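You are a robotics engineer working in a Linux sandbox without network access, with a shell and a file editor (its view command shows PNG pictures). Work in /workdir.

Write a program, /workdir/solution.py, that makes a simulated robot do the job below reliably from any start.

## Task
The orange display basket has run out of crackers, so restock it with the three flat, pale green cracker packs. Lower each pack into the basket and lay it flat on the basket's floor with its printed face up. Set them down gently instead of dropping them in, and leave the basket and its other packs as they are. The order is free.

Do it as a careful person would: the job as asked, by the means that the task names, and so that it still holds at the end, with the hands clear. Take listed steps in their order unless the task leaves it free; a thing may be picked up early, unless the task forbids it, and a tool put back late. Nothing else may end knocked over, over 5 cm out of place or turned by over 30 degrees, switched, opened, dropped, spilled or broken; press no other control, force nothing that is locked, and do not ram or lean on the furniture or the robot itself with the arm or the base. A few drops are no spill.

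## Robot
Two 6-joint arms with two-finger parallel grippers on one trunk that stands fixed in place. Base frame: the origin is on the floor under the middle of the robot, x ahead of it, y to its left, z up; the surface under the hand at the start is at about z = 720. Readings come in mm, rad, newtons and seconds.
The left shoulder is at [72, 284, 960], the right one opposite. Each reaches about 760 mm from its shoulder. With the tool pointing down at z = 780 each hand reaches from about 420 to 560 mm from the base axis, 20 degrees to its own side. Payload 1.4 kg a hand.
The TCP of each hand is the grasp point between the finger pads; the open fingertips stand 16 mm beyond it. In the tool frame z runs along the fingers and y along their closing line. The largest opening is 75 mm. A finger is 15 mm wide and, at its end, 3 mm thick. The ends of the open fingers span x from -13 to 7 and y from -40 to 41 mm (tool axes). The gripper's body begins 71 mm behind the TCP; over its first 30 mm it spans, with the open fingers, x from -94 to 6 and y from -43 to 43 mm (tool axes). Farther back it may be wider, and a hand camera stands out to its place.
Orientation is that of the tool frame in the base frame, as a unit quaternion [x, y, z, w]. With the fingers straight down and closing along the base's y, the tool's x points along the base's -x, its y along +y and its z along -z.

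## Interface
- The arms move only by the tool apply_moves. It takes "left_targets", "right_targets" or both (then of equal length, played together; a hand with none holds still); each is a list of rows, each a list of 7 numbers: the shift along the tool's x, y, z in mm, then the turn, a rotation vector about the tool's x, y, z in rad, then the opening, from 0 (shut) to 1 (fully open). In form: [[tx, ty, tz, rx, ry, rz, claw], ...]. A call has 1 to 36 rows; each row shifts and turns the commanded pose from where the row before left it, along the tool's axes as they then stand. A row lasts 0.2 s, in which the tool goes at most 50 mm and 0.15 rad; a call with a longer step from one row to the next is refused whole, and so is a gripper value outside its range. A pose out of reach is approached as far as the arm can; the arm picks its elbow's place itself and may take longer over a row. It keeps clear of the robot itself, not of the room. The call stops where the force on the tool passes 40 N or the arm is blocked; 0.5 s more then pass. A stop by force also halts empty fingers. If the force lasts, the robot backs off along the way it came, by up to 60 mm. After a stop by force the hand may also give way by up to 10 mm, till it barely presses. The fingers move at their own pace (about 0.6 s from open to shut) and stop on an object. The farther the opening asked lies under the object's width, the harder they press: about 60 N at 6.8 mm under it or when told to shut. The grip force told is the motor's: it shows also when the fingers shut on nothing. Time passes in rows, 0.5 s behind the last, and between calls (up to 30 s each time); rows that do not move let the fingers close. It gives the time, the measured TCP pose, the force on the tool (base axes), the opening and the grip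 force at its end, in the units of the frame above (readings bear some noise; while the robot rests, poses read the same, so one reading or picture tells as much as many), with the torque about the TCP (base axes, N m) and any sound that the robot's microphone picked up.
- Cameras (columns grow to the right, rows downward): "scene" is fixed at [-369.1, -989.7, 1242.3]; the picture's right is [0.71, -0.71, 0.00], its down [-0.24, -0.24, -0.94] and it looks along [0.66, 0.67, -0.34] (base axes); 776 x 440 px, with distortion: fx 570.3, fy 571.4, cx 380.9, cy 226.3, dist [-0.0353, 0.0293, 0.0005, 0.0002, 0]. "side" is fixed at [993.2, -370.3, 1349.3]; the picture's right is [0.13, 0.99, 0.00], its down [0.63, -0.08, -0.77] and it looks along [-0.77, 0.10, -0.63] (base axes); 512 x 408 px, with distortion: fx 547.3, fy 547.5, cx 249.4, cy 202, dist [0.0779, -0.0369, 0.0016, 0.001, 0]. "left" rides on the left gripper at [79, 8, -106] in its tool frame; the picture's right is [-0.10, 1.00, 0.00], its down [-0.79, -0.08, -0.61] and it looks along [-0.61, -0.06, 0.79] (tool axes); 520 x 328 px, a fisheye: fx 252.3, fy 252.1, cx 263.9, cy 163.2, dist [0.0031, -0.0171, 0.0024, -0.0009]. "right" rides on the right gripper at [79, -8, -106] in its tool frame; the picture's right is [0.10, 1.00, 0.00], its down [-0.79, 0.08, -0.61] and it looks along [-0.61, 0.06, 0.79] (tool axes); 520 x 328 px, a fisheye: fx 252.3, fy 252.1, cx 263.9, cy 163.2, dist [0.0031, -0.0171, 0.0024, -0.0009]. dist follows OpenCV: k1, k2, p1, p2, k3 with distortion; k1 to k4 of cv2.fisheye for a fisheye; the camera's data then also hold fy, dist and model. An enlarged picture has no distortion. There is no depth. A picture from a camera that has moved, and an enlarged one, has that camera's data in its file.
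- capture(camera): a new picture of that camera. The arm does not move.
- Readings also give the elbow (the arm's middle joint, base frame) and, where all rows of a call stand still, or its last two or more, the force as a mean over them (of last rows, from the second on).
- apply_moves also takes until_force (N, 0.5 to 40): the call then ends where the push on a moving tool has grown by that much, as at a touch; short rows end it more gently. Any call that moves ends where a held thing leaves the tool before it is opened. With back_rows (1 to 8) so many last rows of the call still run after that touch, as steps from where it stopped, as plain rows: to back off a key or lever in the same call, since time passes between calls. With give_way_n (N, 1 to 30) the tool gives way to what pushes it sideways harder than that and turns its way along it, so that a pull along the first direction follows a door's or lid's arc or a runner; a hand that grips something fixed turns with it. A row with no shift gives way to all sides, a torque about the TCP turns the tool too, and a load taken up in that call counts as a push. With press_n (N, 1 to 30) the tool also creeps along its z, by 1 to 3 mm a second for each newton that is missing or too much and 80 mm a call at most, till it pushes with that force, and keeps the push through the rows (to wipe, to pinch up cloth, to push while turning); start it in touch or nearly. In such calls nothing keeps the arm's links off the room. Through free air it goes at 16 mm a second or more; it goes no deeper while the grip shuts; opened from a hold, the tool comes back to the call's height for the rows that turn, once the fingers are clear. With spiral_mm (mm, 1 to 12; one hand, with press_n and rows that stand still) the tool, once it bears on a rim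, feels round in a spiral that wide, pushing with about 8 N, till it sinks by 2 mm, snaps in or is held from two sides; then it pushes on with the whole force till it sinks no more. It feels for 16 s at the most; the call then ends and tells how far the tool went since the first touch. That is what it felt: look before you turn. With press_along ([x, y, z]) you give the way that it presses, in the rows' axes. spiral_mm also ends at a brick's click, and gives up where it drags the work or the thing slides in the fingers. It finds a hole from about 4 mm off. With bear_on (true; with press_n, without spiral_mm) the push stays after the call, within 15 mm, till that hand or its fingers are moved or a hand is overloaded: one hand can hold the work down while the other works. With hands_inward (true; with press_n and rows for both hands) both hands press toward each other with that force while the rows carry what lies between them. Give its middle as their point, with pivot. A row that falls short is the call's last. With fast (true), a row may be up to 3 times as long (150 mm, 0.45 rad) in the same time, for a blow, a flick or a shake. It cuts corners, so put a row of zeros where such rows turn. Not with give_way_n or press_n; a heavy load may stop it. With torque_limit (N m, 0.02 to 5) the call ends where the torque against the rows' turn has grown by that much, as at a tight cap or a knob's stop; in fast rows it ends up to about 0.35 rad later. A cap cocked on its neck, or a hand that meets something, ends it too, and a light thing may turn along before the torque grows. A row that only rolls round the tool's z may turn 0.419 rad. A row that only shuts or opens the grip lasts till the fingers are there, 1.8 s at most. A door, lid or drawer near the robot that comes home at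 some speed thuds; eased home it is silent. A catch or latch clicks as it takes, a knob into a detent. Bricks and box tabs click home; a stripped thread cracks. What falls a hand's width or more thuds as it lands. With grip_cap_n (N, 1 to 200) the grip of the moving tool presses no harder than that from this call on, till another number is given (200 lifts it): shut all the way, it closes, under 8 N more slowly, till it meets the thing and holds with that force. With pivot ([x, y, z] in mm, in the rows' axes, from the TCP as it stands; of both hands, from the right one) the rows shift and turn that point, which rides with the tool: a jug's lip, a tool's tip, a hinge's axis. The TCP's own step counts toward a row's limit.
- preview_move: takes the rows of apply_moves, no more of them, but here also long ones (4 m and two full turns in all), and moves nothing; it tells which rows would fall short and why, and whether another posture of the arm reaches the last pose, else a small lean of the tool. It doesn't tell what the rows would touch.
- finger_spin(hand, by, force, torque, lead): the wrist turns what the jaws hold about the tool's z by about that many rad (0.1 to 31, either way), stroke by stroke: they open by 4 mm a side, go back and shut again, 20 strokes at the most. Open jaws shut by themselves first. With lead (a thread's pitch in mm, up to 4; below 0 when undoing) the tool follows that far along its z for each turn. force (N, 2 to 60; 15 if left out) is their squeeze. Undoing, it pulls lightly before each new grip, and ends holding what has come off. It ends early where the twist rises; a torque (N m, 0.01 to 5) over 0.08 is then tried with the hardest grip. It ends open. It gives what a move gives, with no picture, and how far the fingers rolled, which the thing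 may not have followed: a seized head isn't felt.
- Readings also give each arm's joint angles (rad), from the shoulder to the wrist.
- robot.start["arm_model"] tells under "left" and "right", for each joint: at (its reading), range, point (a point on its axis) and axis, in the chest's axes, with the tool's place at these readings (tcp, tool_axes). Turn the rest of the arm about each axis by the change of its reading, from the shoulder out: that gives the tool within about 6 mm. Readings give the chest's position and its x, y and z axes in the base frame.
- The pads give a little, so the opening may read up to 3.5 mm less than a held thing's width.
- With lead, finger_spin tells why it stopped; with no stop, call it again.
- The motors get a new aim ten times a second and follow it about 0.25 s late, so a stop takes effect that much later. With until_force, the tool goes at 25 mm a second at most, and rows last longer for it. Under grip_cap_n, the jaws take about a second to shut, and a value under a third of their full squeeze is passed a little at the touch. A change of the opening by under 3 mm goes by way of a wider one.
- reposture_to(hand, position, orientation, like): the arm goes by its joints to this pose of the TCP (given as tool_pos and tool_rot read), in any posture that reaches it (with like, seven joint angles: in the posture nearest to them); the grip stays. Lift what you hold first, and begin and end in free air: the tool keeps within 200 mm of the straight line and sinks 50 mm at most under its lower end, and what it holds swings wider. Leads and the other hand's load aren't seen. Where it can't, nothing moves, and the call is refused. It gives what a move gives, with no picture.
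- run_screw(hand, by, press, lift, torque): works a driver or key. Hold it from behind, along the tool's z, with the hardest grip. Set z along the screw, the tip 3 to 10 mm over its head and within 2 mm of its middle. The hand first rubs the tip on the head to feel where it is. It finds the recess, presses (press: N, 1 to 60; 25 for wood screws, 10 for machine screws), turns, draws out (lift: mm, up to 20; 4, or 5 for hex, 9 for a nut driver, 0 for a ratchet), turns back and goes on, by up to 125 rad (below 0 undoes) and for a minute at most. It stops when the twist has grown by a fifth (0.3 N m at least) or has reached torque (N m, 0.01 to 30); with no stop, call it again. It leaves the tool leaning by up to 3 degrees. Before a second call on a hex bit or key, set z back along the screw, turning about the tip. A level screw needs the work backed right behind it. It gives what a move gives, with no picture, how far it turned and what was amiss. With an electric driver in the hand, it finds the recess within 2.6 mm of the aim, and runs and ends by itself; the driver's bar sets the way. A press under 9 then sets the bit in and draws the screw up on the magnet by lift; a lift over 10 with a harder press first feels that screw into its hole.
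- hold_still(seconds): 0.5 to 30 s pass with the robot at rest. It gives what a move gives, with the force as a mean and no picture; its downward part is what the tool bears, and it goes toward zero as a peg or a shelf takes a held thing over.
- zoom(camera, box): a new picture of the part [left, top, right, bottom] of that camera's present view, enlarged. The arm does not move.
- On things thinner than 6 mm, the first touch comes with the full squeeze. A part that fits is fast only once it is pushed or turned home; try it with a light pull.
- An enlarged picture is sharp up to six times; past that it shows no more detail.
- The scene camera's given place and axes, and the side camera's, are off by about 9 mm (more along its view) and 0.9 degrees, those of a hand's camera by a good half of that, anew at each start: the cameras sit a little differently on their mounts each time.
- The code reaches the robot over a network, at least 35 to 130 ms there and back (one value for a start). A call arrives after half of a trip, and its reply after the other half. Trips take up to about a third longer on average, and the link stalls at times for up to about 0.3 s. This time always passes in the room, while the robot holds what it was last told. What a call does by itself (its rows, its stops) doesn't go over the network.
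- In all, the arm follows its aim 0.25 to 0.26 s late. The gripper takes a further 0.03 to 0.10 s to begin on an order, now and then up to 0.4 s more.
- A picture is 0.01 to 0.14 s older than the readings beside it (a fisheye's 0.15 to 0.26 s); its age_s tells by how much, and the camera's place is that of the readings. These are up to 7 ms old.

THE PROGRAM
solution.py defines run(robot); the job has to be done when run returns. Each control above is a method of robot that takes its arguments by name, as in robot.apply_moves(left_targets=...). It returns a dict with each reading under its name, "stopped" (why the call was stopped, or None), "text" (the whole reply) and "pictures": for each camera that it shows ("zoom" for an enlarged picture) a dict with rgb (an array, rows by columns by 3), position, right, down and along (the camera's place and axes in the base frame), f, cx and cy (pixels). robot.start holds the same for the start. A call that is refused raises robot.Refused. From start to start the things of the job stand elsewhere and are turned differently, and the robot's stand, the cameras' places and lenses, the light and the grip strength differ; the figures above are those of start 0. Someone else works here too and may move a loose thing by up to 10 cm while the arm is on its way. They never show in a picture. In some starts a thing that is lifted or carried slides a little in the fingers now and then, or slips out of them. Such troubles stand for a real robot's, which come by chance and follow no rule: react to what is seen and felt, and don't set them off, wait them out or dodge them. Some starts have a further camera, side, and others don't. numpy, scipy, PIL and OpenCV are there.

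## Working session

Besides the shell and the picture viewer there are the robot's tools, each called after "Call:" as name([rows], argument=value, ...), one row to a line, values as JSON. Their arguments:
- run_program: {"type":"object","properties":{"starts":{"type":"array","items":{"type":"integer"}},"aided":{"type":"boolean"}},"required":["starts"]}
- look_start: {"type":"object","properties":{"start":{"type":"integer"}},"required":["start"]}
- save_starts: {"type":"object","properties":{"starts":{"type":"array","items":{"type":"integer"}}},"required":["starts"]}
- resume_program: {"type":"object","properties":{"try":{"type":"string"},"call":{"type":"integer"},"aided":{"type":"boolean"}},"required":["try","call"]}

Start 0 reads:
time: 0.0
left_tool_pos: [269.9, -48.5, 889.1]
left_tool_rot: [0.002, 1.0, -0.003, 0.005]
left_force: [-0.5, 0.2, 0.4]
left_ft_torque: [-0.05, 0.0, 0.01]
left_width: 75.2
left_grasp_force: 0.1
left_joint angles: [0.942, 0.651, 0.0, 1.319, 1.161, 1.576, 0.939]
left_elbow: [165.4, 155.0, 1172.6]
right_tool_pos: [366.0, -431.7, 916.6]
right_tool_rot: [0.003, 1.0, 0.003, 0.003]
right_force: [0.1, 0.2, -0.6]
right_ft_torque: [-0.03, 0.0, 0.01]
right_width: 75.0
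right_grasp_force: 0.1
right_joint angles: [-0.363, 0.41, 0.0, 1.58, 1.148, 1.564, -0.358]
right_elbow: [174.5, -342.2, 1201.8]
chest position: [0.1, 0.1, 960.1]
chest axes: [[1.0, -0.0002, 0.0], [0.0002, 1.0, 0.0], [0.0, 0.0, 1.0]]
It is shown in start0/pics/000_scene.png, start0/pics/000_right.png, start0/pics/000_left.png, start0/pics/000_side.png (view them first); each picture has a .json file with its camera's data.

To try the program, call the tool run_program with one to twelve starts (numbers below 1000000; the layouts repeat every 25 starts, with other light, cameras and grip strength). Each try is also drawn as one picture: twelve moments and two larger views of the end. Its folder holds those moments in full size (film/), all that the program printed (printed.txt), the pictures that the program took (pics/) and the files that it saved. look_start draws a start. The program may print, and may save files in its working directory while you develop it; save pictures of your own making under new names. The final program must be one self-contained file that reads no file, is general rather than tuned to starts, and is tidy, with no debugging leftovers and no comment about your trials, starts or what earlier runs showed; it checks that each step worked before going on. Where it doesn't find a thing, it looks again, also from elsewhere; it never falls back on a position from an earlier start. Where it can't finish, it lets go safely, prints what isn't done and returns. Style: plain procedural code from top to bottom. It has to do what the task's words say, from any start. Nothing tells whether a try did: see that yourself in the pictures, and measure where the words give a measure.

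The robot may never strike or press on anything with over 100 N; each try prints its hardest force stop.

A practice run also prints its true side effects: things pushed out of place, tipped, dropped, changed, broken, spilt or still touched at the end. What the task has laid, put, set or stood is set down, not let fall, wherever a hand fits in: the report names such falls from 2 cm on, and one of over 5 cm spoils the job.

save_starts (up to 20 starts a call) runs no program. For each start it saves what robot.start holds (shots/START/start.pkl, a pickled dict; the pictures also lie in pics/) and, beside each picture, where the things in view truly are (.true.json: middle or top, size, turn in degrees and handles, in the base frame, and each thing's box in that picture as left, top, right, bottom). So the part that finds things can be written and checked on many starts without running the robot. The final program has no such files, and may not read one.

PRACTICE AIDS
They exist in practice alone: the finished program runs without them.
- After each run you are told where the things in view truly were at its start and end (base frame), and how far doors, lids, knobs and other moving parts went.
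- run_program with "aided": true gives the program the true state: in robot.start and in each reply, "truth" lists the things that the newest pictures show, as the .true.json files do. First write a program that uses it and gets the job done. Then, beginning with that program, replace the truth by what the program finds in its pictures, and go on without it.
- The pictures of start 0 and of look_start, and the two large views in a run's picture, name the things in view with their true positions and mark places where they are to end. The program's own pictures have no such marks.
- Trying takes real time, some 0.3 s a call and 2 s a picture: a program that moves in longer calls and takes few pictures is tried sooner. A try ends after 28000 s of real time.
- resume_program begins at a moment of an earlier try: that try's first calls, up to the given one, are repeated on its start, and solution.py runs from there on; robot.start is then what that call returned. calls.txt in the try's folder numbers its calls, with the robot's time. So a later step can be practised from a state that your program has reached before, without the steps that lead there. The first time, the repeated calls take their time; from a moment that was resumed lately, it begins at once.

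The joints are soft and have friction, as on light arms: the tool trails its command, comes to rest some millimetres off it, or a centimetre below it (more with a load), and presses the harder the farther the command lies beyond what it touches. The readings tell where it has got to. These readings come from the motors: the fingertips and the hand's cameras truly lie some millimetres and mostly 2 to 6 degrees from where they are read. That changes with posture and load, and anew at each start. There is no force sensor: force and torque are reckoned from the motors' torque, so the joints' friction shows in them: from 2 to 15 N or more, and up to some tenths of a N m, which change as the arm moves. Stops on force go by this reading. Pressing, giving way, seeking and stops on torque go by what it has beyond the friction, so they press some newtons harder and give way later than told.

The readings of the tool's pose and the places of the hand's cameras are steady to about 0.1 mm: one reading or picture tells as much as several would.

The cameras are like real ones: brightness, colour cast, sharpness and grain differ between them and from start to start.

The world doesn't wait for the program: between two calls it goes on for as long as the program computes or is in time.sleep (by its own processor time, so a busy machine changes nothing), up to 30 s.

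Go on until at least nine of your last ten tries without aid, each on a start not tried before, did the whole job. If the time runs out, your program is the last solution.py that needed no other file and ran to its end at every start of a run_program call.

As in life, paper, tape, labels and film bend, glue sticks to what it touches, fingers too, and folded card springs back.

```bash
cd /workdir && ls -laR . | head -50 && for f in start0/pics/*.json; do echo $f; cat $f; echo; done; nproc; python3 -c "import cv2, scipy, numpy; print(cv2.__version__, scipy.__version__, numpy.__version__)"; pip list 2>/dev/null | head -80
```

```text
.:
total 16
drwxr-xr-x  4 agent agent 4096 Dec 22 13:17 .
drwxr-xr-x 22 root  root  4096 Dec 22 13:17 ..
drwxr-xr-x  2 agent agent 4096 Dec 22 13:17 pics
drwxr-xr-x  3 agent agent 4096 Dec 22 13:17 start0

./pics:
total 8
drwxr-xr-x 2 agent agent 4096 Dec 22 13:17 .
drwxr-xr-x 4 agent agent 4096 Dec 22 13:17 ..

./start0:
total 12
drwxr-xr-x 3 agent agent 4096 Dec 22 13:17 .
drwxr-xr-x 4 agent agent 4096 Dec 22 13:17 ..
drwxr-xr-x 2 agent agent 4096 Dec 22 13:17 pics

./start0/pics:
total 1300
drwxr-xr-x 2 agent agent   4096 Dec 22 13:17 .
drwxr-xr-x 3 agent agent   4096 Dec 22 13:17 ..
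-rw-r--r-- 1 agent agent    274 Jan  1  1970 000_left.json
-rw-r--r-- 1 agent agent 262779 Jan  1  1970 000_left.png
-rw-r--r-- 1 agent agent    273 Jan  1  1970 000_right.json
-rw-r--r-- 1 agent agent 249059 Jan  1  1970 000_right.png
-rw-r--r-- 1 agent agent    275 Jan  1  1970 000_scene.json
-rw-r--r-- 1 agent agent 463890 Jan  1  1970 000_scene.png
-rw-r--r-- 1 agent agent    271 Jan  1  1970 000_side.json
-rw-r--r-- 1 agent agent 323491 Jan  1  1970 000_side.png
start0/pics/000_left.json
{"position": [188.7, -39.2, 994.6], "right": [0.1008, 0.9949, -0.0056], "down": [0.7815, -0.0757, 0.6194], "along": [0.6158, -0.0669, -0.7851], "f": 252.3, "cx": 263.9, "cy": 163.2, "fy": 252.1, "dist": [0.0031, -0.0171, 0.0024, -0.0009], "model": "fisheye", "age_s": 0.171}
start0/pics/000_right.json
{"position": [287.2, -439.8, 1022.3], "right": [-0.0912, 0.9958, 0.0035], "down": [0.7855, 0.0698, 0.615], "along": [0.6121, 0.0589, -0.7886], "f": 252.3, "cx": 263.9, "cy": 163.2, "fy": 252.1, "dist": [0.0031, -0.0171, 0.0024, -0.0009], "model": "fisheye", "age_s": 0.196}
start0/pics/000_scene.json
{"position": [-369.1, -989.7, 1242.3], "right": [0.7081, -0.7061, 0.0], "down": [-0.2402, -0.2409, -0.9404], "along": [0.664, 0.6659, -0.3402], "f": 570.3, "cx": 380.9, "cy": 226.3, "fy": 571.4, "dist": [-0.0353, 0.0293, 0.0005, 0.0002, 0], "model": "radial", "age_s": 0.046}
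start0/pics/000_side.json
{"position": [993.2, -370.3, 1349.3], "right": [0.1326, 0.9912, 0.0], "down": [0.6288, -0.0841, -0.773], "along": [-0.7662, 0.1025, -0.6344], "f": 547.3, "cx": 249.4, "cy": 202.0, "fy": 547.5, "dist": [0.0779, -0.0369, 0.0016, 0.001, 0], "model": "radial", "age_s": 0.05}
2
4.12.0 1.16.1 2.3.5
```

View /workdir/start0/pics/000_scene.png

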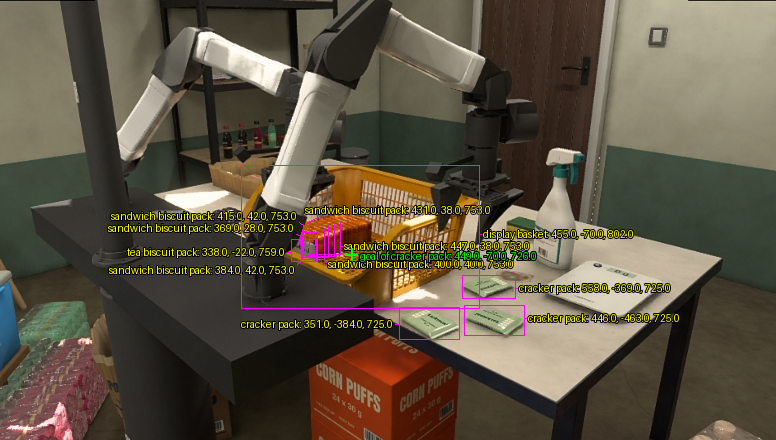

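View /workdir/start0/pics/000_right.png

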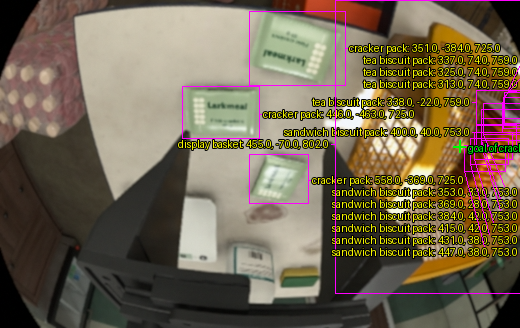

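View /workdir/start0/pics/000_left.png

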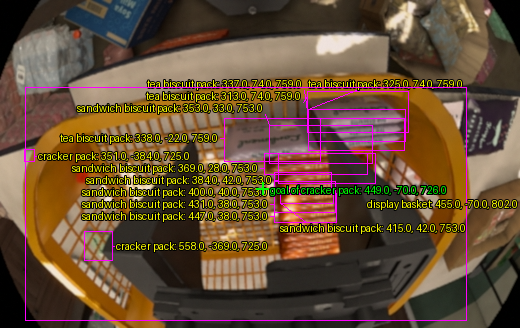

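View /workdir/start0/pics/000_side.png

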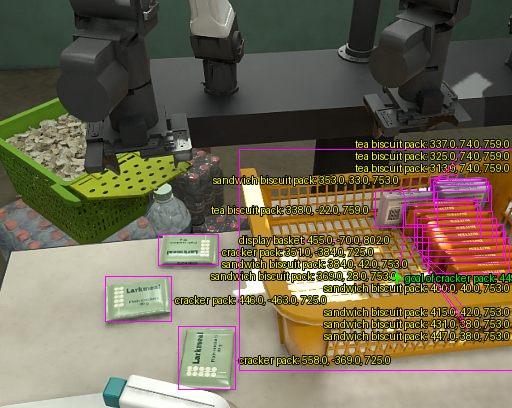

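Call:
save_starts(starts=[0,1,2,3,4,5,6,7,8,9,10,11])

```text
shots/0: start.pkl, pics/000_scene.true.json, pics/000_right.true.json, pics/000_left.true.json, pics/000_side.true.json
shots/1: start.pkl, pics/000_scene.true.json, pics/000_right.true.json, pics/000_left.true.json, pics/000_side.true.json
start 2: the simulator could not run this start; take another
shots/3: start.pkl, pics/000_scene.true.json, pics/000_right.true.json, pics/000_left.true.json, pics/000_side.true.json
shots/4: start.pkl, pics/000_scene.true.json, pics/000_right.true.json, pics/000_left.true.json, pics/000_side.true.json
shots/5: start.pkl, pics/000_scene.true.json, pics/000_right.true.json, pics/000_left.true.json, pics/000_side.true.json
shots/6: start.pkl, pics/000_scene.true.json, pics/000_right.true.json, pics/000_left.true.json, pics/000_side.true.json
shots/7: start.pkl, pics/000_scene.true.json, pics/000_right.true.json, pics/000_left.true.json, pics/000_side.true.json
shots/8: start.pkl, pics/000_scene.true.json, pics/000_right.true.json, pics/000_left.true.json, pics/000_side.true.json
shots/9: start.pkl, pics/000_scene.true.json, pics/000_right.true.json, pics/000_left.true.json, pics/000_side.true.json
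shots/10: start.pkl, pics/000_scene.true.json, pics/000_right.true.json, pics/000_left.true.json, pics/000_side.true.json
shots/11: start.pkl, pics/000_scene.true.json, pics/000_right.true.json, pics/000_left.true.json, pics/000_side.true.json
```

```bash
cd /workdir && cat shots/0/pics/000_scene.true.json; echo; python3 -c "
import pickle
d=pickle.load(open('shots/0/start.pkl','rb'))
for k,v in d.items():
    if k=='pictures':
        for c,p in v.items(): print(c,{a:(b.shape if hasattr(b,'shape') else b) for a,b in p.items()})
    else: print(k,':',v)
"; ls shots/0/pics
```

```text
{"time_s": 0.0, "things": [{"name": "cracker pack", "centre": [351.0, -384.0, 725.0], "size": [92.0, 68.0, 11.0], "yaw": -97.0, "tilt": 0, "foot_top_z": [720.0, 731.0], "box": [399, 307, 459, 339]}, {"name": "orange display basket", "top": [449.0, -70.0, 726.0], "size": [360.0, 250.0], "yaw": -90.0}, {"name": "cracker pack", "centre": [446.0, -463.0, 725.0], "size": [92.0, 68.0, 11.0], "yaw": 93.0, "tilt": 0, "foot_top_z": [720.0, 731.0], "box": [464, 305, 524, 335]}, {"name": "cracker pack", "centre": [558.0, -369.0, 725.0], "size": [92.0, 68.0, 11.0], "yaw": 169.0, "tilt": 0, "foot_top_z": [720.0, 731.0], "box": [462, 275, 515, 298]}, {"name": "tea biscuit pack", "centre": [338.0, -22.0, 759.0], "size": [92.0, 68.0, 11.0], "yaw": -90.0, "tilt": 90, "foot_top_z": [725.0, 793.0], "box": [291, 239, 316, 261]}, {"name": "sandwich biscuit pack", "centre": [353.0, 33.0, 753.0], "size": [114.0, 55.0, 15.0], "yaw": -92.0, "tilt": 90, "foot_top_z": [725.0, 781.0]}, {"name": "tea biscuit pack", "centre": [313.0, 74.0, 759.0], "size": [92.0, 68.0, 11.0], "yaw": -90.0, "tilt": 90, "foot_top_z": [725.0, 793.0]}, {"name": "sandwich biscuit pack", "centre": [369.0, 28.0, 753.0], "size": [114.0, 55.0, 15.0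], "yaw": -91.0, "tilt": 90, "foot_top_z": [725.0, 781.0], "box": [300, 235, 315, 245]}, {"name": "tea biscuit pack", "centre": [325.0, 74.0, 759.0], "size": [92.0, 68.0, 11.0], "yaw": -90.0, "tilt": 90, "foot_top_z": [725.0, 793.0]}, {"name": "tea biscuit pack", "centre": [337.0, 74.0, 759.0], "size": [92.0, 68.0, 11.0], "yaw": -90.0, "tilt": 90, "foot_top_z": [725.0, 793.0]}, {"name": "sandwich biscuit pack", "centre": [384.0, 42.0, 753.0], "size": [114.0, 55.0, 15.0], "yaw": -92.0, "tilt": 90, "foot_top_z": [725.0, 781.0], "box": [301, 232, 317, 261]}, {"name": "sandwich biscuit pack", "centre": [400.0, 40.0, 753.0], "size": [114.0, 55.0, 15.0], "yaw": -91.0, "tilt": 90, "foot_top_z": [725.0, 781.0], "box": [302, 229, 324, 259]}, {"name": "sandwich biscuit pack", "centre": [415.0, 42.0, 753.0], "size": [114.0, 55.0, 15.0], "yaw": -91.0, "tilt": 90, "foot_top_z": [725.0, 781.0], "box": [303, 225, 328, 257]}, {"name": "sandwich biscuit pack", "centre": [431.0, 38.0, 753.0], "size": [114.0, 55.0, 15.0], "yaw": -91.0, "tilt": 90, "foot_top_z": [725.0, 781.0], "box": [305, 223, 334, 256]}, {"name": "display basket", "centre": [455.0, -70.0, 802.0], "size": [460.0, 373.0, 165.0], "yaw": -90.0, "tilt": 0, "foot_top_z": [720.0, 885.0], "box": [241, 165, 479, 308]}, {"name": "sandwich biscuit pack", "centre": [447.0, 38.0, 753.0], "size": [114.0, 55.0, 15.0], "yaw": -91.0, "tilt": 90, "foot_top_z": [725.0, 781.0], "box": [309, 221, 340, 254]}]}
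stopped : None
text : time: 0.0
left_tool_pos: [269.9, -48.5, 889.1]
left_tool_rot: [0.002, 1.0, -0.003, 0.005]
left_force: [-0.5, 0.2, 0.4]
left_ft_torque: [-0.05, 0.0, 0.01]
left_width: 75.2
left_grasp_force: 0.1
left_joint angles: [0.942, 0.651, 0.0, 1.319, 1.161, 1.576, 0.939]
left_elbow: [165.4, 155.0, 1172.6]
right_tool_pos: [366.0, -431.7, 916.6]
right_tool_rot: [0.003, 1.0, 0.003, 0.003]
right_force: [0.1, 0.2, -0.6]
right_ft_torque: [-0.03, 0.0, 0.01]
right_width: 75.0
right_grasp_force: 0.1
right_joint angles: [-0.363, 0.41, 0.0, 1.58, 1.148, 1.564, -0.358]
right_elbow: [174.5, -342.2, 1201.8]
chest position: [0.1, 0.1, 960.1]
chest axes: [[1.0, -0.0002, 0.0], [0.0002, 1.0, 0.0], [0.0, 0.0, 1.0]]
time : 0.0
left_tool_pos : [269.9, -48.5, 889.1]
left_tool_rot : [0.002, 1.0, -0.003, 0.005]
left_force : [-0.5, 0.2, 0.4]
left_ft_torque : [-0.05, 0.0, 0.01]
left_width : 75.2
left_grasp_force : 0.1
left_joint angles : [0.942, 0.651, 0.0, 1.319, 1.161, 1.576, 0.939]
left_elbow : [165.4, 155.0, 1172.6]
right_tool_pos : [366.0, -431.7, 916.6]
right_tool_rot : [0.003, 1.0, 0.003, 0.003]
right_force : [0.1, 0.2, -0.6]
right_ft_torque : [-0.03, 0.0, 0.01]
right_width : 75.0
right_grasp_force : 0.1
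right_joint angles : [-0.363, 0.41, 0.0, 1.58, 1.148, 1.564, -0.358]
right_elbow : [174.5, -342.2, 1201.8]
chest position : [0.1, 0.1, 960.1]
chest axes : [[1.0, -0.0002, 0.0], [0.0002, 1.0, 0.0], [0.0, 0.0, 1.0]]
scene {'position': (3,), 'right': (3,), 'down': (3,), 'along': (3,), 'f': 570.3, 'cx': 380.9, 'cy': 226.3, 'fy': 571.4, 'dist': (5,), 'model': 'radial', 'age_s': 0.046, 'rgb': (440, 776, 3)}
right {'position': (3,), 'right': (3,), 'down': (3,), 'along': (3,), 'f': 252.3, 'cx': 263.9, 'cy': 163.2, 'fy': 252.1, 'dist': (4,), 'model': 'fisheye', 'age_s': 0.196, 'rgb': (328, 520, 3)}
left {'position': (3,), 'right': (3,), 'down': (3,), 'along': (3,), 'f': 252.3, 'cx': 263.9, 'cy': 163.2, 'fy': 252.1, 'dist': (4,), 'model': 'fisheye', 'age_s': 0.171, 'rgb': (328, 520, 3)}
side {'position': (3,), 'right': (3,), 'down': (3,), 'along': (3,), 'f': 547.3, 'cx': 249.4, 'cy': 202.0, 'fy': 547.5, 'dist': (5,), 'model': 'radial', 'age_s': 0.05, 'rgb': (408, 512, 3)}
arm_model : {'left': {'at': [0.94335, 0.65066, 0.0, 1.32017, 1.16064, 1.57568, 0.93986], 'range': [[-2.58309, 3.01942], [-1.53589, 2.05949], [0.0, 0.0], [0.03491, 3.05433], [-1.53589, 1.53589], [0.03491, 3.10669], [-2.05949, 2.05949]], 'point': [[60.0, 300.0, -40.9], [71.7, 283.8, 0.0], [71.7, 283.8, 0.0], [165.6, 154.4, 210.1], [311.8, -47.2, 169.9], [335.4, -79.8, 96.4], [312.6, -48.0, 60.7]], 'axis': [[0.0, 0.0, -1.0], [0.8095, 0.5871, 0.0], [0.0, 0.0, 0.0], [0.8095, 0.5871, 0.0], [0.8095, 0.5871, 0.0], [0.5871, -0.8095, 0.0102], [-0.0099, 0.0054, 0.9999]], 'slides': [False, False, False, False, False, False, False], 'tcp': [269.9, -48.6, -70.8], 'tool_axes': [[-0.9999, 0.0035, -0.0099], [0.0035, 1.0, -0.0053], [0.0099, -0.0054, -0.9999]]}, 'right': {'at': [-0.36303, 0.41015, 0.0, 1.58022, 1.1486, 1.56451, -0.35692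], 'range': [[-2.58309, 3.01942], [-1.53589, 2.05949], [0.0, 0.0], [0.03491, 3.05433], [-1.53589, 1.53589], [0.03491, 3.10669], [-2.05949, 2.05949]], 'point': [[60.0, -300.0, -40.9], [78.7, -307.1, 0.0], [78.7, -307.1, 0.0], [177.1, -344.5, 242.1], [409.1, -432.6, 197.1], [446.2, -446.7, 123.2], [409.5, -432.5, 87.8]], 'axis': [[0.0, 0.0, 1.0], [0.3551, 0.9348, 0.0], [0.0, 0.0, 0.0], [0.3551, 0.9348, 0.0], [0.3551, 0.9348, 0.0], [-0.9348, 0.3551, -0.0025], [0.0046, 0.005, -1.0]], 'slides': [False, False, False, False, False, False, False], 'tcp': [366.1, -431.6, -43.4], 'tool_axes': [[-1.0, 0.0061, -0.0046], [0.0061, 1.0, 0.0051], [0.0046, 0.005, -1.0]]}}
000_left.json
000_left.png
000_left.true.json
000_right.json
000_right.png
000_right.true.json
000_scene.json
000_scene.png
000_scene.true.json
000_side.json
000_side.png
000_side.true.json
```

Call:
save_starts(starts=[12,13,14,15,16,17,18,19,20,21,22,23,24,27])

```text
shots/12: start.pkl, pics/000_scene.true.json, pics/000_right.true.json, pics/000_left.true.json, pics/000_side.true.json
shots/13: start.pkl, pics/000_scene.true.json, pics/000_right.true.json, pics/000_left.true.json, pics/000_side.true.json
shots/14: start.pkl, pics/000_scene.true.json, pics/000_right.true.json, pics/000_left.true.json, pics/000_side.true.json
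shots/15: start.pkl, pics/000_scene.true.json, pics/000_right.true.json, pics/000_left.true.json, pics/000_side.true.json
shots/16: start.pkl, pics/000_scene.true.json, pics/000_right.true.json, pics/000_left.true.json, pics/000_side.true.json
shots/17: start.pkl, pics/000_scene.true.json, pics/000_right.true.json, pics/000_left.true.json, pics/000_side.true.json
shots/18: start.pkl, pics/000_scene.true.json, pics/000_right.true.json, pics/000_left.true.json, pics/000_side.true.json
shots/19: start.pkl, pics/000_scene.true.json, pics/000_right.true.json, pics/000_left.true.json, pics/000_side.true.json
shots/20: start.pkl, pics/000_scene.true.json, pics/000_right.true.json, pics/000_left.true.json, pics/000_side.true.json
shots/21: start.pkl, pics/000_scene.true.json, pics/000_right.true.json, pics/000_left.true.json, pics/000_side.true.json
shots/22: start.pkl, pics/000_scene.true.json, pics/000_right.true.json, pics/000_left.true.json, pics/000_side.true.json
shots/23: start.pkl, pics/000_scene.true.json, pics/000_right.true.json, pics/000_left.true.json, pics/000_side.true.json
shots/24: start.pkl, pics/000_scene.true.json, pics/000_right.true.json, pics/000_left.true.json, pics/000_side.true.json
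shots/27: start.pkl, pics/000_scene.true.json, pics/000_right.true.json, pics/000_left.true.json, pics/000_side.true.json
```

```bash
cd /workdir && mkdir -p dev && cat > dev/summ.py <<'E'
import pickle,json,glob,os
import numpy as np
for s in sorted(int(x) for x in os.listdir('shots')):
    if not os.path.exists(f'shots/{s}/start.pkl'): continue
    d=pickle.load(open(f'shots/{s}/start.pkl','rb'))
    T={}
    for f in glob.glob(f'shots/{s}/pics/*.true.json'):
        for t in json.load(open(f))['things']:
            T[(t['name'],tuple(t.get('centre',t.get('top'))))]=t
    print('==',s,list(d['pictures']),'L',d['left_tool_pos'],d['left_tool_rot'],'R',d['right_tool_pos'],d['right_tool_rot'],'chest',d['chest position'], 'scene',d['pictures']['scene']['position'], d['pictures']['scene']['rgb'].shape, d['pictures']['right']['rgb'].shape,d['pictures']['right'].get('model'),d['pictures']['right']['f'])
    for (n,c),t in sorted(T.items()):
        if 'biscuit' not in n: print('   ',n,c,t['size'],t['yaw'],t.get('tilt'),t.get('foot_top_z'))
    b=[t for t in T.values() if 'biscuit' in t['name']]
    print('    nb',len(b))
E
python3 dev/summ.py
```

```text
== 0 ['scene', 'right', 'left', 'side'] L [269.9, -48.5, 889.1] [0.002, 1.0, -0.003, 0.005] R [366.0, -431.7, 916.6] [0.003, 1.0, 0.003, 0.003] chest [0.1, 0.1, 960.1] scene [-369.1 -989.7 1242.3] (440, 776, 3) (328, 520, 3) fisheye 252.3
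    cracker pack (351.0, -384.0, 725.0) [92.0, 68.0, 11.0] -97.0 0 [720.0, 731.0]
    cracker pack (446.0, -463.0, 725.0) [92.0, 68.0, 11.0] 93.0 0 [720.0, 731.0]
    cracker pack (558.0, -369.0, 725.0) [92.0, 68.0, 11.0] 169.0 0 [720.0, 731.0]
    display basket (455.0, -70.0, 802.0) [460.0, 373.0, 165.0] -90.0 0 [720.0, 885.0]
    orange display basket (449.0, -70.0, 726.0) [360.0, 250.0] -90.0 None None
    nb 11
== 1 ['scene', 'right', 'left', 'side'] L [267.1, -51.3, 939.6] [0.002, 1.0, -0.005, -0.001] R [321.9, -398.9, 937.2] [-0.004, 1.0, 0.003, 0.002] chest [0.0, -0.0, 960.0] scene [1155.1 -572.2 1173.4] (440, 776, 3) (328, 520, 3) fisheye 252.3
    cracker pack (415.0, -424.0, 725.0) [92.0, 68.0, 11.0] 174.0 0 [720.0, 731.0]
    cracker pack (535.0, -396.0, 725.0) [92.0, 68.0, 11.0] 173.0 0 [720.0, 731.0]
    cracker pack (589.0, -504.0, 725.0) [92.0, 68.0, 11.0] 98.0 0 [720.0, 731.0]
    crisp bag (455.0, 209.0, 741.0) [118.0, 172.0, 42.0] -89.0 0 [720.0, 762.0]
    display basket (507.0, -111.0, 802.0) [460.0, 373.0, 165.0] 179.0 0 [720.0, 885.0]
    orange display basket (507.0, -106.0, 726.0) [360.0, 250.0] 179.0 None None
    nb 10
== 3 ['scene', 'right', 'left', 'side'] L [269.2, -40.5, 939.5] [0.002, 1.0, -0.005, 0.0] R [305.2, -354.2, 937.2] [-0.005, 1.0, -0.003, 0.002] chest [0.1, 0.0, 960.0] scene [1106.4 -586.1 1058.8] (440, 776, 3) (328, 520, 3) fisheye 252.3
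    cracker pack (347.0, -379.0, 725.0) [92.0, 68.0, 11.0] -106.0 0 [720.0, 731.0]
    cracker pack (461.0, -364.0, 725.0) [92.0, 68.0, 11.0] 163.0 0 [720.0, 731.0]
    cracker pack (480.0, -506.0, 725.0) [92.0, 68.0, 11.0] 109.0 0 [720.0, 731.0]
    display basket (407.0, -63.0, 802.0) [460.0, 373.0, 165.0] 178.0 0 [720.0, 885.0]
    orange display basket (407.0, -57.0, 726.0) [360.0, 250.0] 178.0 None None
    nb 11
== 4 ['scene', 'right', 'left', 'side'] L [273.9, -10.9, 938.9] [0.002, 1.0, -0.002, 0.005] R [165.5, -535.3, 1015.3] [0.0, 1.0, -0.003, 0.002] chest [0.1, 0.0, 960.1] scene [1237.4  -40.4 1129.1] (440, 776, 3) (328, 520, 3) fisheye 252.3
    cracker pack (450.0, -456.0, 725.0) [92.0, 68.0, 11.0] -1.0 0 [720.0, 731.0]
    cracker pack (560.0, -390.0, 725.0) [92.0, 68.0, 11.0] -90.0 0 [720.0, 731.0]
    cracker pack (659.0, -407.0, 725.0) [92.0, 68.0, 11.0] -10.0 0 [720.0, 731.0]
    crisp bag (505.0, 209.0, 741.0) [118.0, 172.0, 42.0] -89.0 0 [720.0, 762.0]
    display basket (520.0, -108.0, 802.0) [460.0, 373.0, 165.0] 171.0 0 [720.0, 885.0]
    orange display basket (521.0, -103.0, 726.0) [360.0, 250.0] 171.0 None None
    nb 10
== 5 ['scene', 'right', 'left', 'side'] L [270.9, -16.5, 955.7] [0.002, 1.0, -0.006, -0.002] R [185.9, -628.5, 945.4] [0.001, 1.0, -0.006, -0.003] chest [0.0, -0.0, 959.9] scene [-245.4 -724.7 1169.3] (440, 776, 3) (328, 520, 3) fisheye 252.3
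    cracker pack (362.0, -484.0, 725.0) [92.0, 68.0, 11.0] -2.0 0 [720.0, 731.0]
    cracker pack (476.0, -375.0, 725.0) [92.0, 68.0, 11.0] -91.0 0 [720.0, 731.0]
    cracker pack (606.0, -375.0, 725.0) [92.0, 68.0, 11.0] -96.0 0 [720.0, 731.0]
    display basket (455.0, -70.0, 802.0) [460.0, 373.0, 165.0] -90.0 0 [720.0, 885.0]
    orange display basket (449.0, -70.0, 726.0) [360.0, 250.0] -90.0 None None
    nb 11
== 6 ['scene', 'right', 'left', 'side'] L [273.7, -1.2, 938.8] [0.001, 1.0, -0.001, 0.003] R [262.6, -294.0, 1013.0] [0.0, 1.0, 0.003, 0.0] chest [-0.1, 0.1, 960.2] scene [ 1060.4 -1192.4  1098.2] (440, 776, 3) (328, 520, 3) fisheye 252.3
    cracker pack (410.0, -463.0, 725.0) [92.0, 68.0, 11.0] -44.0 0 [720.0, 731.0]
    cracker pack (549.0, -415.0, 725.0) [92.0, 68.0, 11.0] 79.0 0 [720.0, 731.0]
    cracker pack (655.0, -381.0, 725.0) [92.0, 68.0, 11.0] -174.0 0 [720.0, 731.0]
    orange display basket (470.0, -81.0, 726.0) [360.0, 250.0] 4.0 None None
    nb 12
== 7 ['scene', 'right', 'left', 'side'] L [270.3, -32.4, 968.5] [0.003, 1.0, -0.006, -0.001] R [296.8, -352.2, 937.0] [-0.003, 1.0, 0.002, 0.003] chest [-0.1, 0.1, 960.0] scene [1947.2 -195.1 1427.5] (440, 776, 3) (328, 520, 3) fisheye 252.3
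    cracker pack (448.0, -363.0, 725.0) [92.0, 68.0, 11.0] 0.0 0 [720.0, 731.0]
    cracker pack (524.0, -514.0, 725.0) [92.0, 68.0, 11.0] -14.0 0 [720.0, 731.0]
    cracker pack (676.0, -361.0, 725.0) [92.0, 68.0, 11.0] 21.0 0 [720.0, 731.0]
    crisp bag (455.0, 209.0, 741.0) [118.0, 172.0, 42.0] -89.0 0 [720.0, 762.0]
    display basket (529.0, -87.0, 802.0) [460.0, 373.0, 165.0] -174.0 0 [720.0, 885.0]
    orange display basket (528.0, -81.0, 726.0) [360.0, 250.0] -174.0 None None
    nb 10
== 8 ['scene', 'right', 'left', 'side'] L [273.2, -18.0, 938.7] [0.003, 1.0, -0.002, 0.004] R [312.3, -335.6, 957.4] [-0.004, 1.0, -0.003, 0.0] chest [-0.1, -0.1, 960.1] scene [1000.9 -682.5 1216.3] (440, 776, 3) (328, 520, 3) fisheye 252.3
    cracker pack (342.0, -442.0, 725.0) [92.0, 68.0, 11.0] -107.0 0 [720.0, 731.0]
    cracker pack (471.0, -374.0, 725.0) [92.0, 68.0, 11.0] 97.0 0 [720.0, 731.0]
    cracker pack (635.0, -367.0, 725.0) [92.0, 68.0, 11.0] -105.0 0 [720.0, 731.0]
    display basket (413.0, -93.0, 802.0) [460.0, 373.0, 165.0] -3.0 0 [720.0, 885.0]
    orange display basket (413.0, -99.0, 726.0) [360.0, 250.0] -3.0 None None
    nb 11
== 9 ['scene', 'right', 'left', 'side'] L [274.1, -7.6, 958.2] [0.002, 1.0, -0.001, 0.005] R [268.0, -389.1, 991.0] [-0.004, 1.0, -0.004, 0.001] chest [0.0, 0.0, 959.9] scene [-245.5 -672.7 1098.7] (440, 776, 3) (328, 520, 3) fisheye 252.3
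    cracker pack (397.0, -431.0, 725.0) [92.0, 68.0, 11.0] 171.0 0 [720.0, 731.0]
    cracker pack (544.0, -486.0, 725.0) [92.0, 68.0, 11.0] -1.0 0 [720.0, 731.0]
    cracker pack (554.0, -377.0, 725.0) [92.0, 68.0, 11.0] -21.0 0 [720.0, 731.0]
    display basket (505.0, -70.0, 802.0) [460.0, 373.0, 165.0] -90.0 0 [720.0, 885.0]
    orange display basket (499.0, -70.0, 726.0) [360.0, 250.0] -90.0 None None
    nb 11
== 10 ['scene', 'right', 'left', 'side'] L [270.7, -42.3, 911.0] [0.002, 1.0, -0.003, 0.005] R [315.2, -444.4, 997.4] [0.003, 1.0, 0.002, 0.003] chest [-0.1, -0.1, 960.0] scene [ 1120.9 -1069.3  1238.4] (440, 776, 3) (328, 520, 3) fisheye 252.3
    cracker pack (411.0, -419.0, 725.0) [92.0, 68.0, 11.0] 12.0 0 [720.0, 731.0]
    cracker pack (510.0, -390.0, 725.0) [92.0, 68.0, 11.0] -90.0 0 [720.0, 731.0]
    cracker pack (635.0, -387.0, 725.0) [92.0, 68.0, 11.0] -115.0 0 [720.0, 731.0]
    orange display basket (474.0, -99.0, 726.0) [360.0, 250.0] -9.0 None None
    nb 12
== 11 ['scene', 'right', 'left', 'side'] L [272.4, -27.0, 889.2] [0.002, 1.0, -0.002, 0.004] R [170.1, -535.5, 982.4] [0.0, 1.0, -0.005, 0.001] chest [-0.1, -0.1, 960.1] scene [-175.7 -714.1 1200.7] (440, 776, 3) (328, 520, 3) fisheye 252.3
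    cracker pack (449.0, -371.0, 725.0) [92.0, 68.0, 11.0] -159.0 0 [720.0, 731.0]
    cracker pack (560.0, -390.0, 725.0) [92.0, 68.0, 11.0] -90.0 0 [720.0, 731.0]
    cracker pack (659.0, -377.0, 725.0) [92.0, 68.0, 11.0] -114.0 0 [720.0, 731.0]
    display basket (555.0, -70.0, 802.0) [460.0, 373.0, 165.0] -90.0 0 [720.0, 885.0]
    orange display basket (549.0, -70.0, 726.0) [360.0, 250.0] -90.0 None None
    nb 11
== 12 ['scene', 'right', 'left', 'side'] L [269.3, -37.8, 939.5] [0.003, 1.0, -0.004, 0.0] R [333.0, -390.9, 937.2] [-0.004, 1.0, -0.003, -0.003] chest [-0.0, -0.1, 960.1] scene [1170.1 -512.2 1148.3] (440, 776, 3) (328, 520, 3) fisheye 252.3
    cracker pack (403.0, -505.0, 725.0) [92.0, 68.0, 11.0] 114.0 0 [720.0, 731.0]
    cracker pack (540.0, -384.0, 725.0) [92.0, 68.0, 11.0] -73.0 0 [720.0, 731.0]
    cracker pack (655.0, -395.0, 725.0) [92.0, 68.0, 11.0] 98.0 0 [720.0, 731.0]
    crisp bag (455.0, 209.0, 741.0) [118.0, 172.0, 42.0] -89.0 0 [720.0, 762.0]
    display basket (526.0, -103.0, 802.0) [460.0, 373.0, 165.0] 177.0 0 [720.0, 885.0]
    orange display basket (526.0, -98.0, 726.0) [360.0, 250.0] 177.0 None None
    nb 10
== 13 ['scene', 'right', 'left', 'side'] L [273.9, -5.4, 889.0] [0.002, 1.0, -0.002, 0.005] R [186.2, -624.2, 936.1] [0.001, 1.0, -0.007, -0.003] chest [0.0, -0.0, 959.9] scene [ 944.6 -923.2 1072.4] (440, 776, 3) (328, 520, 3) fisheye 252.3
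    cracker pack (353.0, -436.0, 725.0) [92.0, 68.0, 11.0] 42.0 0 [720.0, 731.0]
    cracker pack (460.0, -390.0, 725.0) [92.0, 68.0, 11.0] -90.0 0 [720.0, 731.0]
    cracker pack (631.0, -396.0, 725.0) [92.0, 68.0, 11.0] -116.0 0 [720.0, 731.0]
    orange display basket (413.0, -84.0, 726.0) [360.0, 250.0] -6.0 None None
    nb 12
== 14 ['scene', 'right', 'left', 'side'] L [272.0, -32.6, 939.1] [0.002, 1.0, -0.002, 0.005] R [166.9, -533.2, 1002.2] [0.002, 1.0, -0.002, 0.004] chest [0.0, 0.1, 959.8] scene [1274.2  -98.1 1081.5] (440, 776, 3) (328, 520, 3) fisheye 252.3
    cracker pack (440.0, -369.0, 725.0) [92.0, 68.0, 11.0] 30.0 0 [720.0, 731.0]
    cracker pack (455.0, -516.0, 725.0) [92.0, 68.0, 11.0] 111.0 0 [720.0, 731.0]
    cracker pack (708.0, -364.0, 725.0) [92.0, 68.0, 11.0] 108.0 0 [720.0, 731.0]
    crisp bag (455.0, 209.0, 741.0) [118.0, 172.0, 42.0] -89.0 0 [720.0, 762.0]
    display basket (535.0, -84.0, 802.0) [460.0, 373.0, 165.0] 177.0 0 [720.0, 885.0]
    orange display basket (535.0, -78.0, 726.0) [360.0, 250.0] 177.0 None None
    nb 10
== 15 ['scene', 'right', 'left', 'side'] L [270.3, -30.1, 939.1] [0.003, 1.0, -0.006, -0.001] R [167.2, -532.4, 1010.7] [0.002, 1.0, -0.004, -0.001] chest [0.1, 0.0, 960.0] scene [1488.2 -638.  1325.7] (440, 776, 3) (328, 520, 3) fisheye 252.3
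    cracker pack (511.0, -384.0, 725.0) [92.0, 68.0, 11.0] -172.0 0 [720.0, 731.0]
    cracker pack (561.0, -505.0, 725.0) [92.0, 68.0, 11.0] -134.0 0 [720.0, 731.0]
    cracker pack (662.0, -380.0, 725.0) [92.0, 68.0, 11.0] -171.0 0 [720.0, 731.0]
    crisp bag (455.0, 209.0, 741.0) [118.0, 172.0, 42.0] -89.0 0 [720.0, 762.0]
    display basket (502.0, -97.0, 802.0) [460.0, 373.0, 165.0] -174.0 0 [720.0, 885.0]
    orange display basket (501.0, -92.0, 726.0) [360.0, 250.0] -174.0 None None
    nb 10
== 16 ['scene', 'right', 'left', 'side'] L [273.3, -10.1, 938.6] [0.002, 1.0, -0.001, 0.003] R [158.3, -537.4, 991.5] [0.001, 1.0, -0.006, -0.002] chest [0.2, -0.0, 960.0] scene [  305.5 -1028.2  1189.8] (440, 776, 3) (328, 520, 3) fisheye 252.3
    cracker pack (406.0, -477.0, 725.0) [92.0, 68.0, 11.0] 1.0 0 [720.0, 731.0]
    cracker pack (483.0, -361.0, 725.0) [92.0, 68.0, 11.0] -154.0 0 [720.0, 731.0]
    cracker pack (634.0, -397.0, 725.0) [92.0, 68.0, 11.0] 9.0 0 [720.0, 731.0]
    orange display basket (489.0, -109.0, 726.0) [360.0, 250.0] 1.0 None None
    nb 12
== 17 ['scene', 'right', 'left', 'side'] L [273.6, -4.3, 888.8] [0.003, 1.0, 0.0, 0.004] R [314.2, -377.3, 937.5] [-0.005, 1.0, 0.003, 0.003] chest [-0.0, -0.1, 960.0] scene [-318.5 -678.8 1157.3] (440, 776, 3) (328, 520, 3) fisheye 252.3
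    cracker pack (349.0, -437.0, 725.0) [92.0, 68.0, 11.0] -174.0 0 [720.0, 731.0]
    cracker pack (469.0, -366.0, 725.0) [92.0, 68.0, 11.0] 75.0 0 [720.0, 731.0]
    cracker pack (523.0, -508.0, 725.0) [92.0, 68.0, 11.0] -47.0 0 [720.0, 731.0]
    display basket (455.0, -70.0, 802.0) [460.0, 373.0, 165.0] -90.0 0 [720.0, 885.0]
    orange display basket (449.0, -70.0, 726.0) [360.0, 250.0] -90.0 None None
    nb 11
== 18 ['scene', 'right', 'left', 'side'] L [270.2, -30.0, 890.4] [0.002, 1.0, 0.004, 0.002] R [266.1, -290.1, 1004.2] [-0.001, 1.0, 0.003, 0.0] chest [0.1, 0.1, 959.9] scene [-227.1 -657.5 1109.6] (440, 776, 3) (328, 520, 3) fisheye 252.3
    cracker pack (356.0, -446.0, 725.0) [92.0, 68.0, 11.0] 13.0 0 [720.0, 731.0]
    cracker pack (492.0, -396.0, 725.0) [92.0, 68.0, 11.0] -79.0 0 [720.0, 731.0]
    cracker pack (654.0, -375.0, 725.0) [92.0, 68.0, 11.0] -120.0 0 [720.0, 731.0]
    display basket (455.0, -70.0, 802.0) [460.0, 373.0, 165.0] -90.0 0 [720.0, 885.0]
    orange display basket (449.0, -70.0, 726.0) [360.0, 250.0] -90.0 None None
    nb 11
== 19 ['scene', 'right', 'left', 'side'] L [269.7, -31.9, 939.7] [0.002, 1.0, -0.006, -0.002] R [318.2, -413.8, 937.2] [-0.003, 1.0, 0.001, 0.004] chest [0.1, -0.2, 959.9] scene [ 1224.5 -1039.3  1214.6] (440, 776, 3) (328, 520, 3) fisheye 252.3
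    cracker pack (358.0, -519.0, 725.0) [92.0, 68.0, 11.0] 102.0 0 [720.0, 731.0]
    cracker pack (453.0, -375.0, 725.0) [92.0, 68.0, 11.0] -148.0 0 [720.0, 731.0]
    cracker pack (496.0, -495.0, 725.0) [92.0, 68.0, 11.0] 97.0 0 [720.0, 731.0]
    orange display basket (494.0, -100.0, 726.0) [360.0, 250.0] 1.0 None None
    nb 12
== 20 ['scene', 'right', 'left', 'side'] L [272.0, -4.4, 965.1] [0.003, 1.0, 0.003, 0.003] R [286.6, -409.0, 992.9] [0.002, 1.0, -0.001, 0.002] chest [0.1, 0.1, 959.9] scene [ 980.9 -780.5 1158. ] (440, 776, 3) (328, 520, 3) fisheye 252.3
    cracker pack (400.0, -439.0, 725.0) [92.0, 68.0, 11.0] 9.0 0 [720.0, 731.0]
    cracker pack (558.0, -508.0, 725.0) [92.0, 68.0, 11.0] 169.0 0 [720.0, 731.0]
    cracker pack (603.0, -367.0, 725.0) [92.0, 68.0, 11.0] -106.0 0 [720.0, 731.0]
    orange display basket (472.0, -78.0, 726.0) [360.0, 250.0] -4.0 None None
    nb 12
== 21 ['scene', 'right', 'left', 'side'] L [272.2, -22.8, 939.2] [0.003, 1.0, -0.002, 0.003] R [321.0, -415.9, 990.5] [0.002, 1.0, 0.001, 0.002] chest [-0.0, 0.0, 960.0] scene [  696.9 -1031.5  1070.3] (440, 776, 3) (328, 520, 3) fisheye 252.3
    cracker pack (453.0, -512.0, 725.0) [92.0, 68.0, 11.0] 101.0 0 [720.0, 731.0]
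    cracker pack (602.0, -383.0, 725.0) [92.0, 68.0, 11.0] -144.0 0 [720.0, 731.0]
    cracker pack (622.0, -496.0, 725.0) [92.0, 68.0, 11.0] -170.0 0 [720.0, 731.0]
    orange display basket (529.0, -111.0, 726.0) [360.0, 250.0] 6.0 None None
    nb 12
== 22 ['scene', 'right', 'left', 'side'] L [273.6, -15.2, 919.7] [0.002, 1.0, -0.004, 0.004] R [308.2, -473.1, 988.1] [0.003, 1.0, -0.004, -0.002] chest [-0.1, -0.0, 959.9] scene [-145.  -708.2 1180.3] (440, 776, 3) (328, 520, 3) fisheye 252.3
    cracker pack (360.0, -390.0, 725.0) [92.0, 68.0, 11.0] -90.0 0 [720.0, 731.0]
    cracker pack (465.0, -405.0, 725.0) [92.0, 68.0, 11.0] 144.0 0 [720.0, 731.0]
    cracker pack (587.0, -376.0, 725.0) [92.0, 68.0, 11.0] 84.0 0 [720.0, 731.0]
    display basket (455.0, -70.0, 802.0) [460.0, 373.0, 165.0] -90.0 0 [720.0, 885.0]
    orange display basket (449.0, -70.0, 726.0) [360.0, 250.0] -90.0 None None
    nb 11
== 23 ['scene', 'right', 'left', 'side'] L [270.2, -43.6, 939.3] [0.002, 1.0, -0.002, 0.004] R [302.8, -434.2, 937.3] [0.003, 1.0, -0.001, 0.003] chest [-0.1, 0.1, 960.0] scene [  89.6 -969.2 1106.2] (440, 776, 3) (328, 520, 3) fisheye 252.3
    cracker pack (407.0, -477.0, 725.0) [92.0, 68.0, 11.0] -112.0 0 [720.0, 731.0]
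    cracker pack (516.0, -487.0, 725.0) [92.0, 68.0, 11.0] 70.0 0 [720.0, 731.0]
    cracker pack (707.0, -399.0, 725.0) [92.0, 68.0, 11.0] 93.0 0 [720.0, 731.0]
    orange display basket (474.0, -111.0, 726.0) [360.0, 250.0] 2.0 None None
    nb 12
== 24 ['scene', 'right', 'left', 'side'] L [272.9, -19.4, 939.1] [0.002, 1.0, -0.003, 0.004] R [158.0, -538.7, 965.1] [0.002, 1.0, -0.004, -0.002] chest [0.0, 0.0, 960.1] scene [1188.4   76.6 1167.3] (440, 776, 3) (328, 520, 3) fisheye 252.3Traceback (most recent call last):
  File "/workdir/dev/summ.py", line 12, in <module>
    if 'biscuit' not in n: print('   ',n,c,t['size'],t['yaw'],t.get('tilt'),t.get('foot_top_z'))
                                           ~^^^^^^^^
KeyError: 'size'
```

```bash
cd /workdir && sed -i "s/t\['size'\],t\['yaw'\]/t.get('size'),t.get('yaw')/" dev/summ.py && python3 dev/summ.py | tail -18; cat shots/24/pics/000_scene.true.json; cat > dev/mont.py <<'E'
import pickle,sys,cv2,numpy as np
def panel(s):
    d=pickle.load(open(f'shots/{s}/start.pkl','rb'))
    ims=[]
    for c in ['scene','side','left','right']:
        if c in d['pictures']:
            im=d['pictures'][c]['rgb'][:,:,::-1].copy()
            h=300; im=cv2.resize(im,(int(im.shape[1]*h/im.shape[0]),h),interpolation=cv2.INTER_AREA)
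            cv2.putText(im,f'{s} {c}',(5,20),0,0.6,(0,255,255),2)
            ims.append(im)
    r=np.hstack(ims)
    out=np.zeros((300,1900,3),np.uint8); out[:,:r.shape[1]]=r[:,:1900]
    return out
cv2.imwrite(sys.argv[1],np.vstack([panel(s) for s in sys.argv[2:]]))
E
python3 dev/mont.py dev/m1.png 1 3 4 6; python3 dev/mont.py dev/m2.png 8 10 11 13
```

```text
    cracker pack (707.0, -399.0, 725.0) [92.0, 68.0, 11.0] 93.0 0 [720.0, 731.0]
    orange display basket (474.0, -111.0, 726.0) [360.0, 250.0] 2.0 None None
    nb 12
== 24 ['scene', 'right', 'left', 'side'] L [272.9, -19.4, 939.1] [0.002, 1.0, -0.003, 0.004] R [158.0, -538.7, 965.1] [0.002, 1.0, -0.004, -0.002] chest [0.0, 0.0, 960.1] scene [1188.4   76.6 1167.3] (440, 776, 3) (328, 520, 3) fisheye 252.3
    basket lid (11.0, -496.0, 605.0) None None None None
    cracker pack (402.0, -483.0, 725.0) [92.0, 68.0, 11.0] 180.0 0 [720.0, 731.0]
    cracker pack (514.0, -494.0, 725.0) [92.0, 68.0, 11.0] -85.0 0 [720.0, 731.0]
    cracker pack (680.0, -394.0, 725.0) [92.0, 68.0, 11.0] 128.0 0 [720.0, 731.0]
    crisp bag (455.0, 209.0, 741.0) [118.0, 172.0, 42.0] -89.0 0 [720.0, 762.0]
    display basket (519.0, -79.0, 802.0) [460.0, 373.0, 165.0] 179.0 0 [720.0, 885.0]
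    orange display basket (519.0, -73.0, 726.0) [360.0, 250.0] 179.0 None None
    nb 9
== 27 ['scene', 'right', 'left', 'side'] L [270.5, -49.7, 891.3] [0.002, 1.0, -0.007, 0.006] R [346.1, -372.4, 910.8] [-0.004, 1.0, -0.004, 0.001] chest [0.1, -0.0, 960.0] scene [ 554.3 -988.4 1087.4] (440, 776, 3) (328, 520, 3) fisheye 252.3
    cracker pack (401.0, -409.0, 725.0) [92.0, 68.0, 11.0] -52.0 0 [720.0, 731.0]
    cracker pack (518.0, -392.0, 725.0) [92.0, 68.0, 11.0] 85.0 0 [720.0, 731.0]
    cracker pack (677.0, -366.0, 725.0) [92.0, 68.0, 11.0] -100.0 0 [720.0, 731.0]
    orange display basket (450.0, -118.0, 726.0) [360.0, 250.0] 0.0 None None
    nb 12
{"time_s": 0.0, "things": [{"name": "cracker pack", "centre": [402.0, -483.0, 725.0], "size": [92.0, 68.0, 11.0], "yaw": 180.0, "tilt": 0, "foot_top_z": [720.0, 731.0], "box": [241, 233, 296, 258]}, {"name": "orange display basket", "top": [519.0, -73.0, 726.0], "size": [360.0, 250.0], "yaw": 179.0}, {"name": "cracker pack", "centre": [514.0, -494.0, 725.0], "size": [92.0, 68.0, 11.0], "yaw": -85.0, "tilt": 0, "foot_top_z": [720.0, 731.0], "box": [192, 257, 261, 284]}, {"name": "cracker pack", "centre": [680.0, -394.0, 725.0], "size": [92.0, 68.0, 11.0], "yaw": 128.0, "tilt": 0, "foot_top_z": [720.0, 731.0], "box": [177, 318, 248, 356]}, {"name": "display basket", "centre": [519.0, -79.0, 802.0], "size": [460.0, 373.0, 165.0], "yaw": 179.0, "tilt": 0, "foot_top_z": [720.0, 885.0], "box": [271, 163, 620, 454]}, {"name": "crisp bag", "centre": [455.0, 209.0, 741.0], "size": [118.0, 172.0, 42.0], "yaw": -89.0, "tilt": 0, "foot_top_z": [720.0, 762.0], "box": [641, 304, 752, 391]}, {"name": "tea biscuit pack", "centre": [569.0, 37.0, 759.0], "size": [92.0, 68.0, 11.0], "yaw": 179.0, "tilt": 90, "foot_top_z": [725.0, 793.0],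 "box": [541, 306, 559, 356]}, {"name": "sandwich biscuit pack", "centre": [618.0, 6.0, 753.0], "size": [114.0, 55.0, 15.0], "yaw": 178.0, "tilt": 90, "foot_top_z": [725.0, 781.0], "box": [521, 324, 530, 336]}, {"name": "basket lid", "centre": [11.0, -496.0, 605.0], "handles": [[44.0, -421.0, 605.0]], "moves": "turns", "axis": [-0.66, 0.75, 0.0], "pivot": [-40.0, -548.0, 606.0], "now": 180.0, "shut_open": [0.0, 180.0], "box": [300, 210, 406, 242]}, {"name": "sandwich biscuit pack", "centre": [623.0, 22.0, 753.0], "size": [114.0, 55.0, 15.0], "yaw": 178.0, "tilt": 90, "foot_top_z": [725.0, 781.0], "box": [531, 328, 543, 347]}, {"name": "sandwich biscuit pack", "centre": [630.0, -25.0, 753.0], "size": [114.0, 55.0, 15.0], "yaw": 178.0, "tilt": 90, "foot_top_z": [725.0, 781.0], "box": [469, 340, 500, 413]}, {"name": "sandwich biscuit pack", "centre": [627.0, -56.0, 753.0], "size": [114.0, 55.0, 15.0], "yaw": 178.0, "tilt": 90, "foot_top_z": [725.0, 781.0], "box": [447, 334, 475, 401]}, {"name": "sandwich biscuit pack", "centre": [632.0, -10.0, 753.0], "size": [114.0, 55.0, 15.0], "yaw": 178.0, "tilt": 90, "foot_top_z": [725.0, 781.0], "box": [482, 343, 505, 418]}, {"name": "sandwich biscuit pack", "centre": [627.0, -72.0, 753.0], "size": [114.0, 55.0, 15.0], "yaw": 178.0, "tilt": 90, "foot_top_z": [725.0, 781.0], "box": [431, 331, 463, 402]}, {"name": "sandwich biscuit pack", "centre": [631.0, -41.0, 753.0], "size": [114.0, 55.0, 15.0], "yaw": 178.0, "tilt": 90, "foot_top_z": [725.0, 781.0], "box": [455, 336, 485, 409]}, {"name": "sandwich biscuit pack", "centre": [631.0, -88.0, 753.0], "size": [114.0, 55.0, 15.0], "yaw": 178.0, "tilt": 90, "foot_top_z": [725.0, 781.0], "box": [418, 327, 450, 398]}]}
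```

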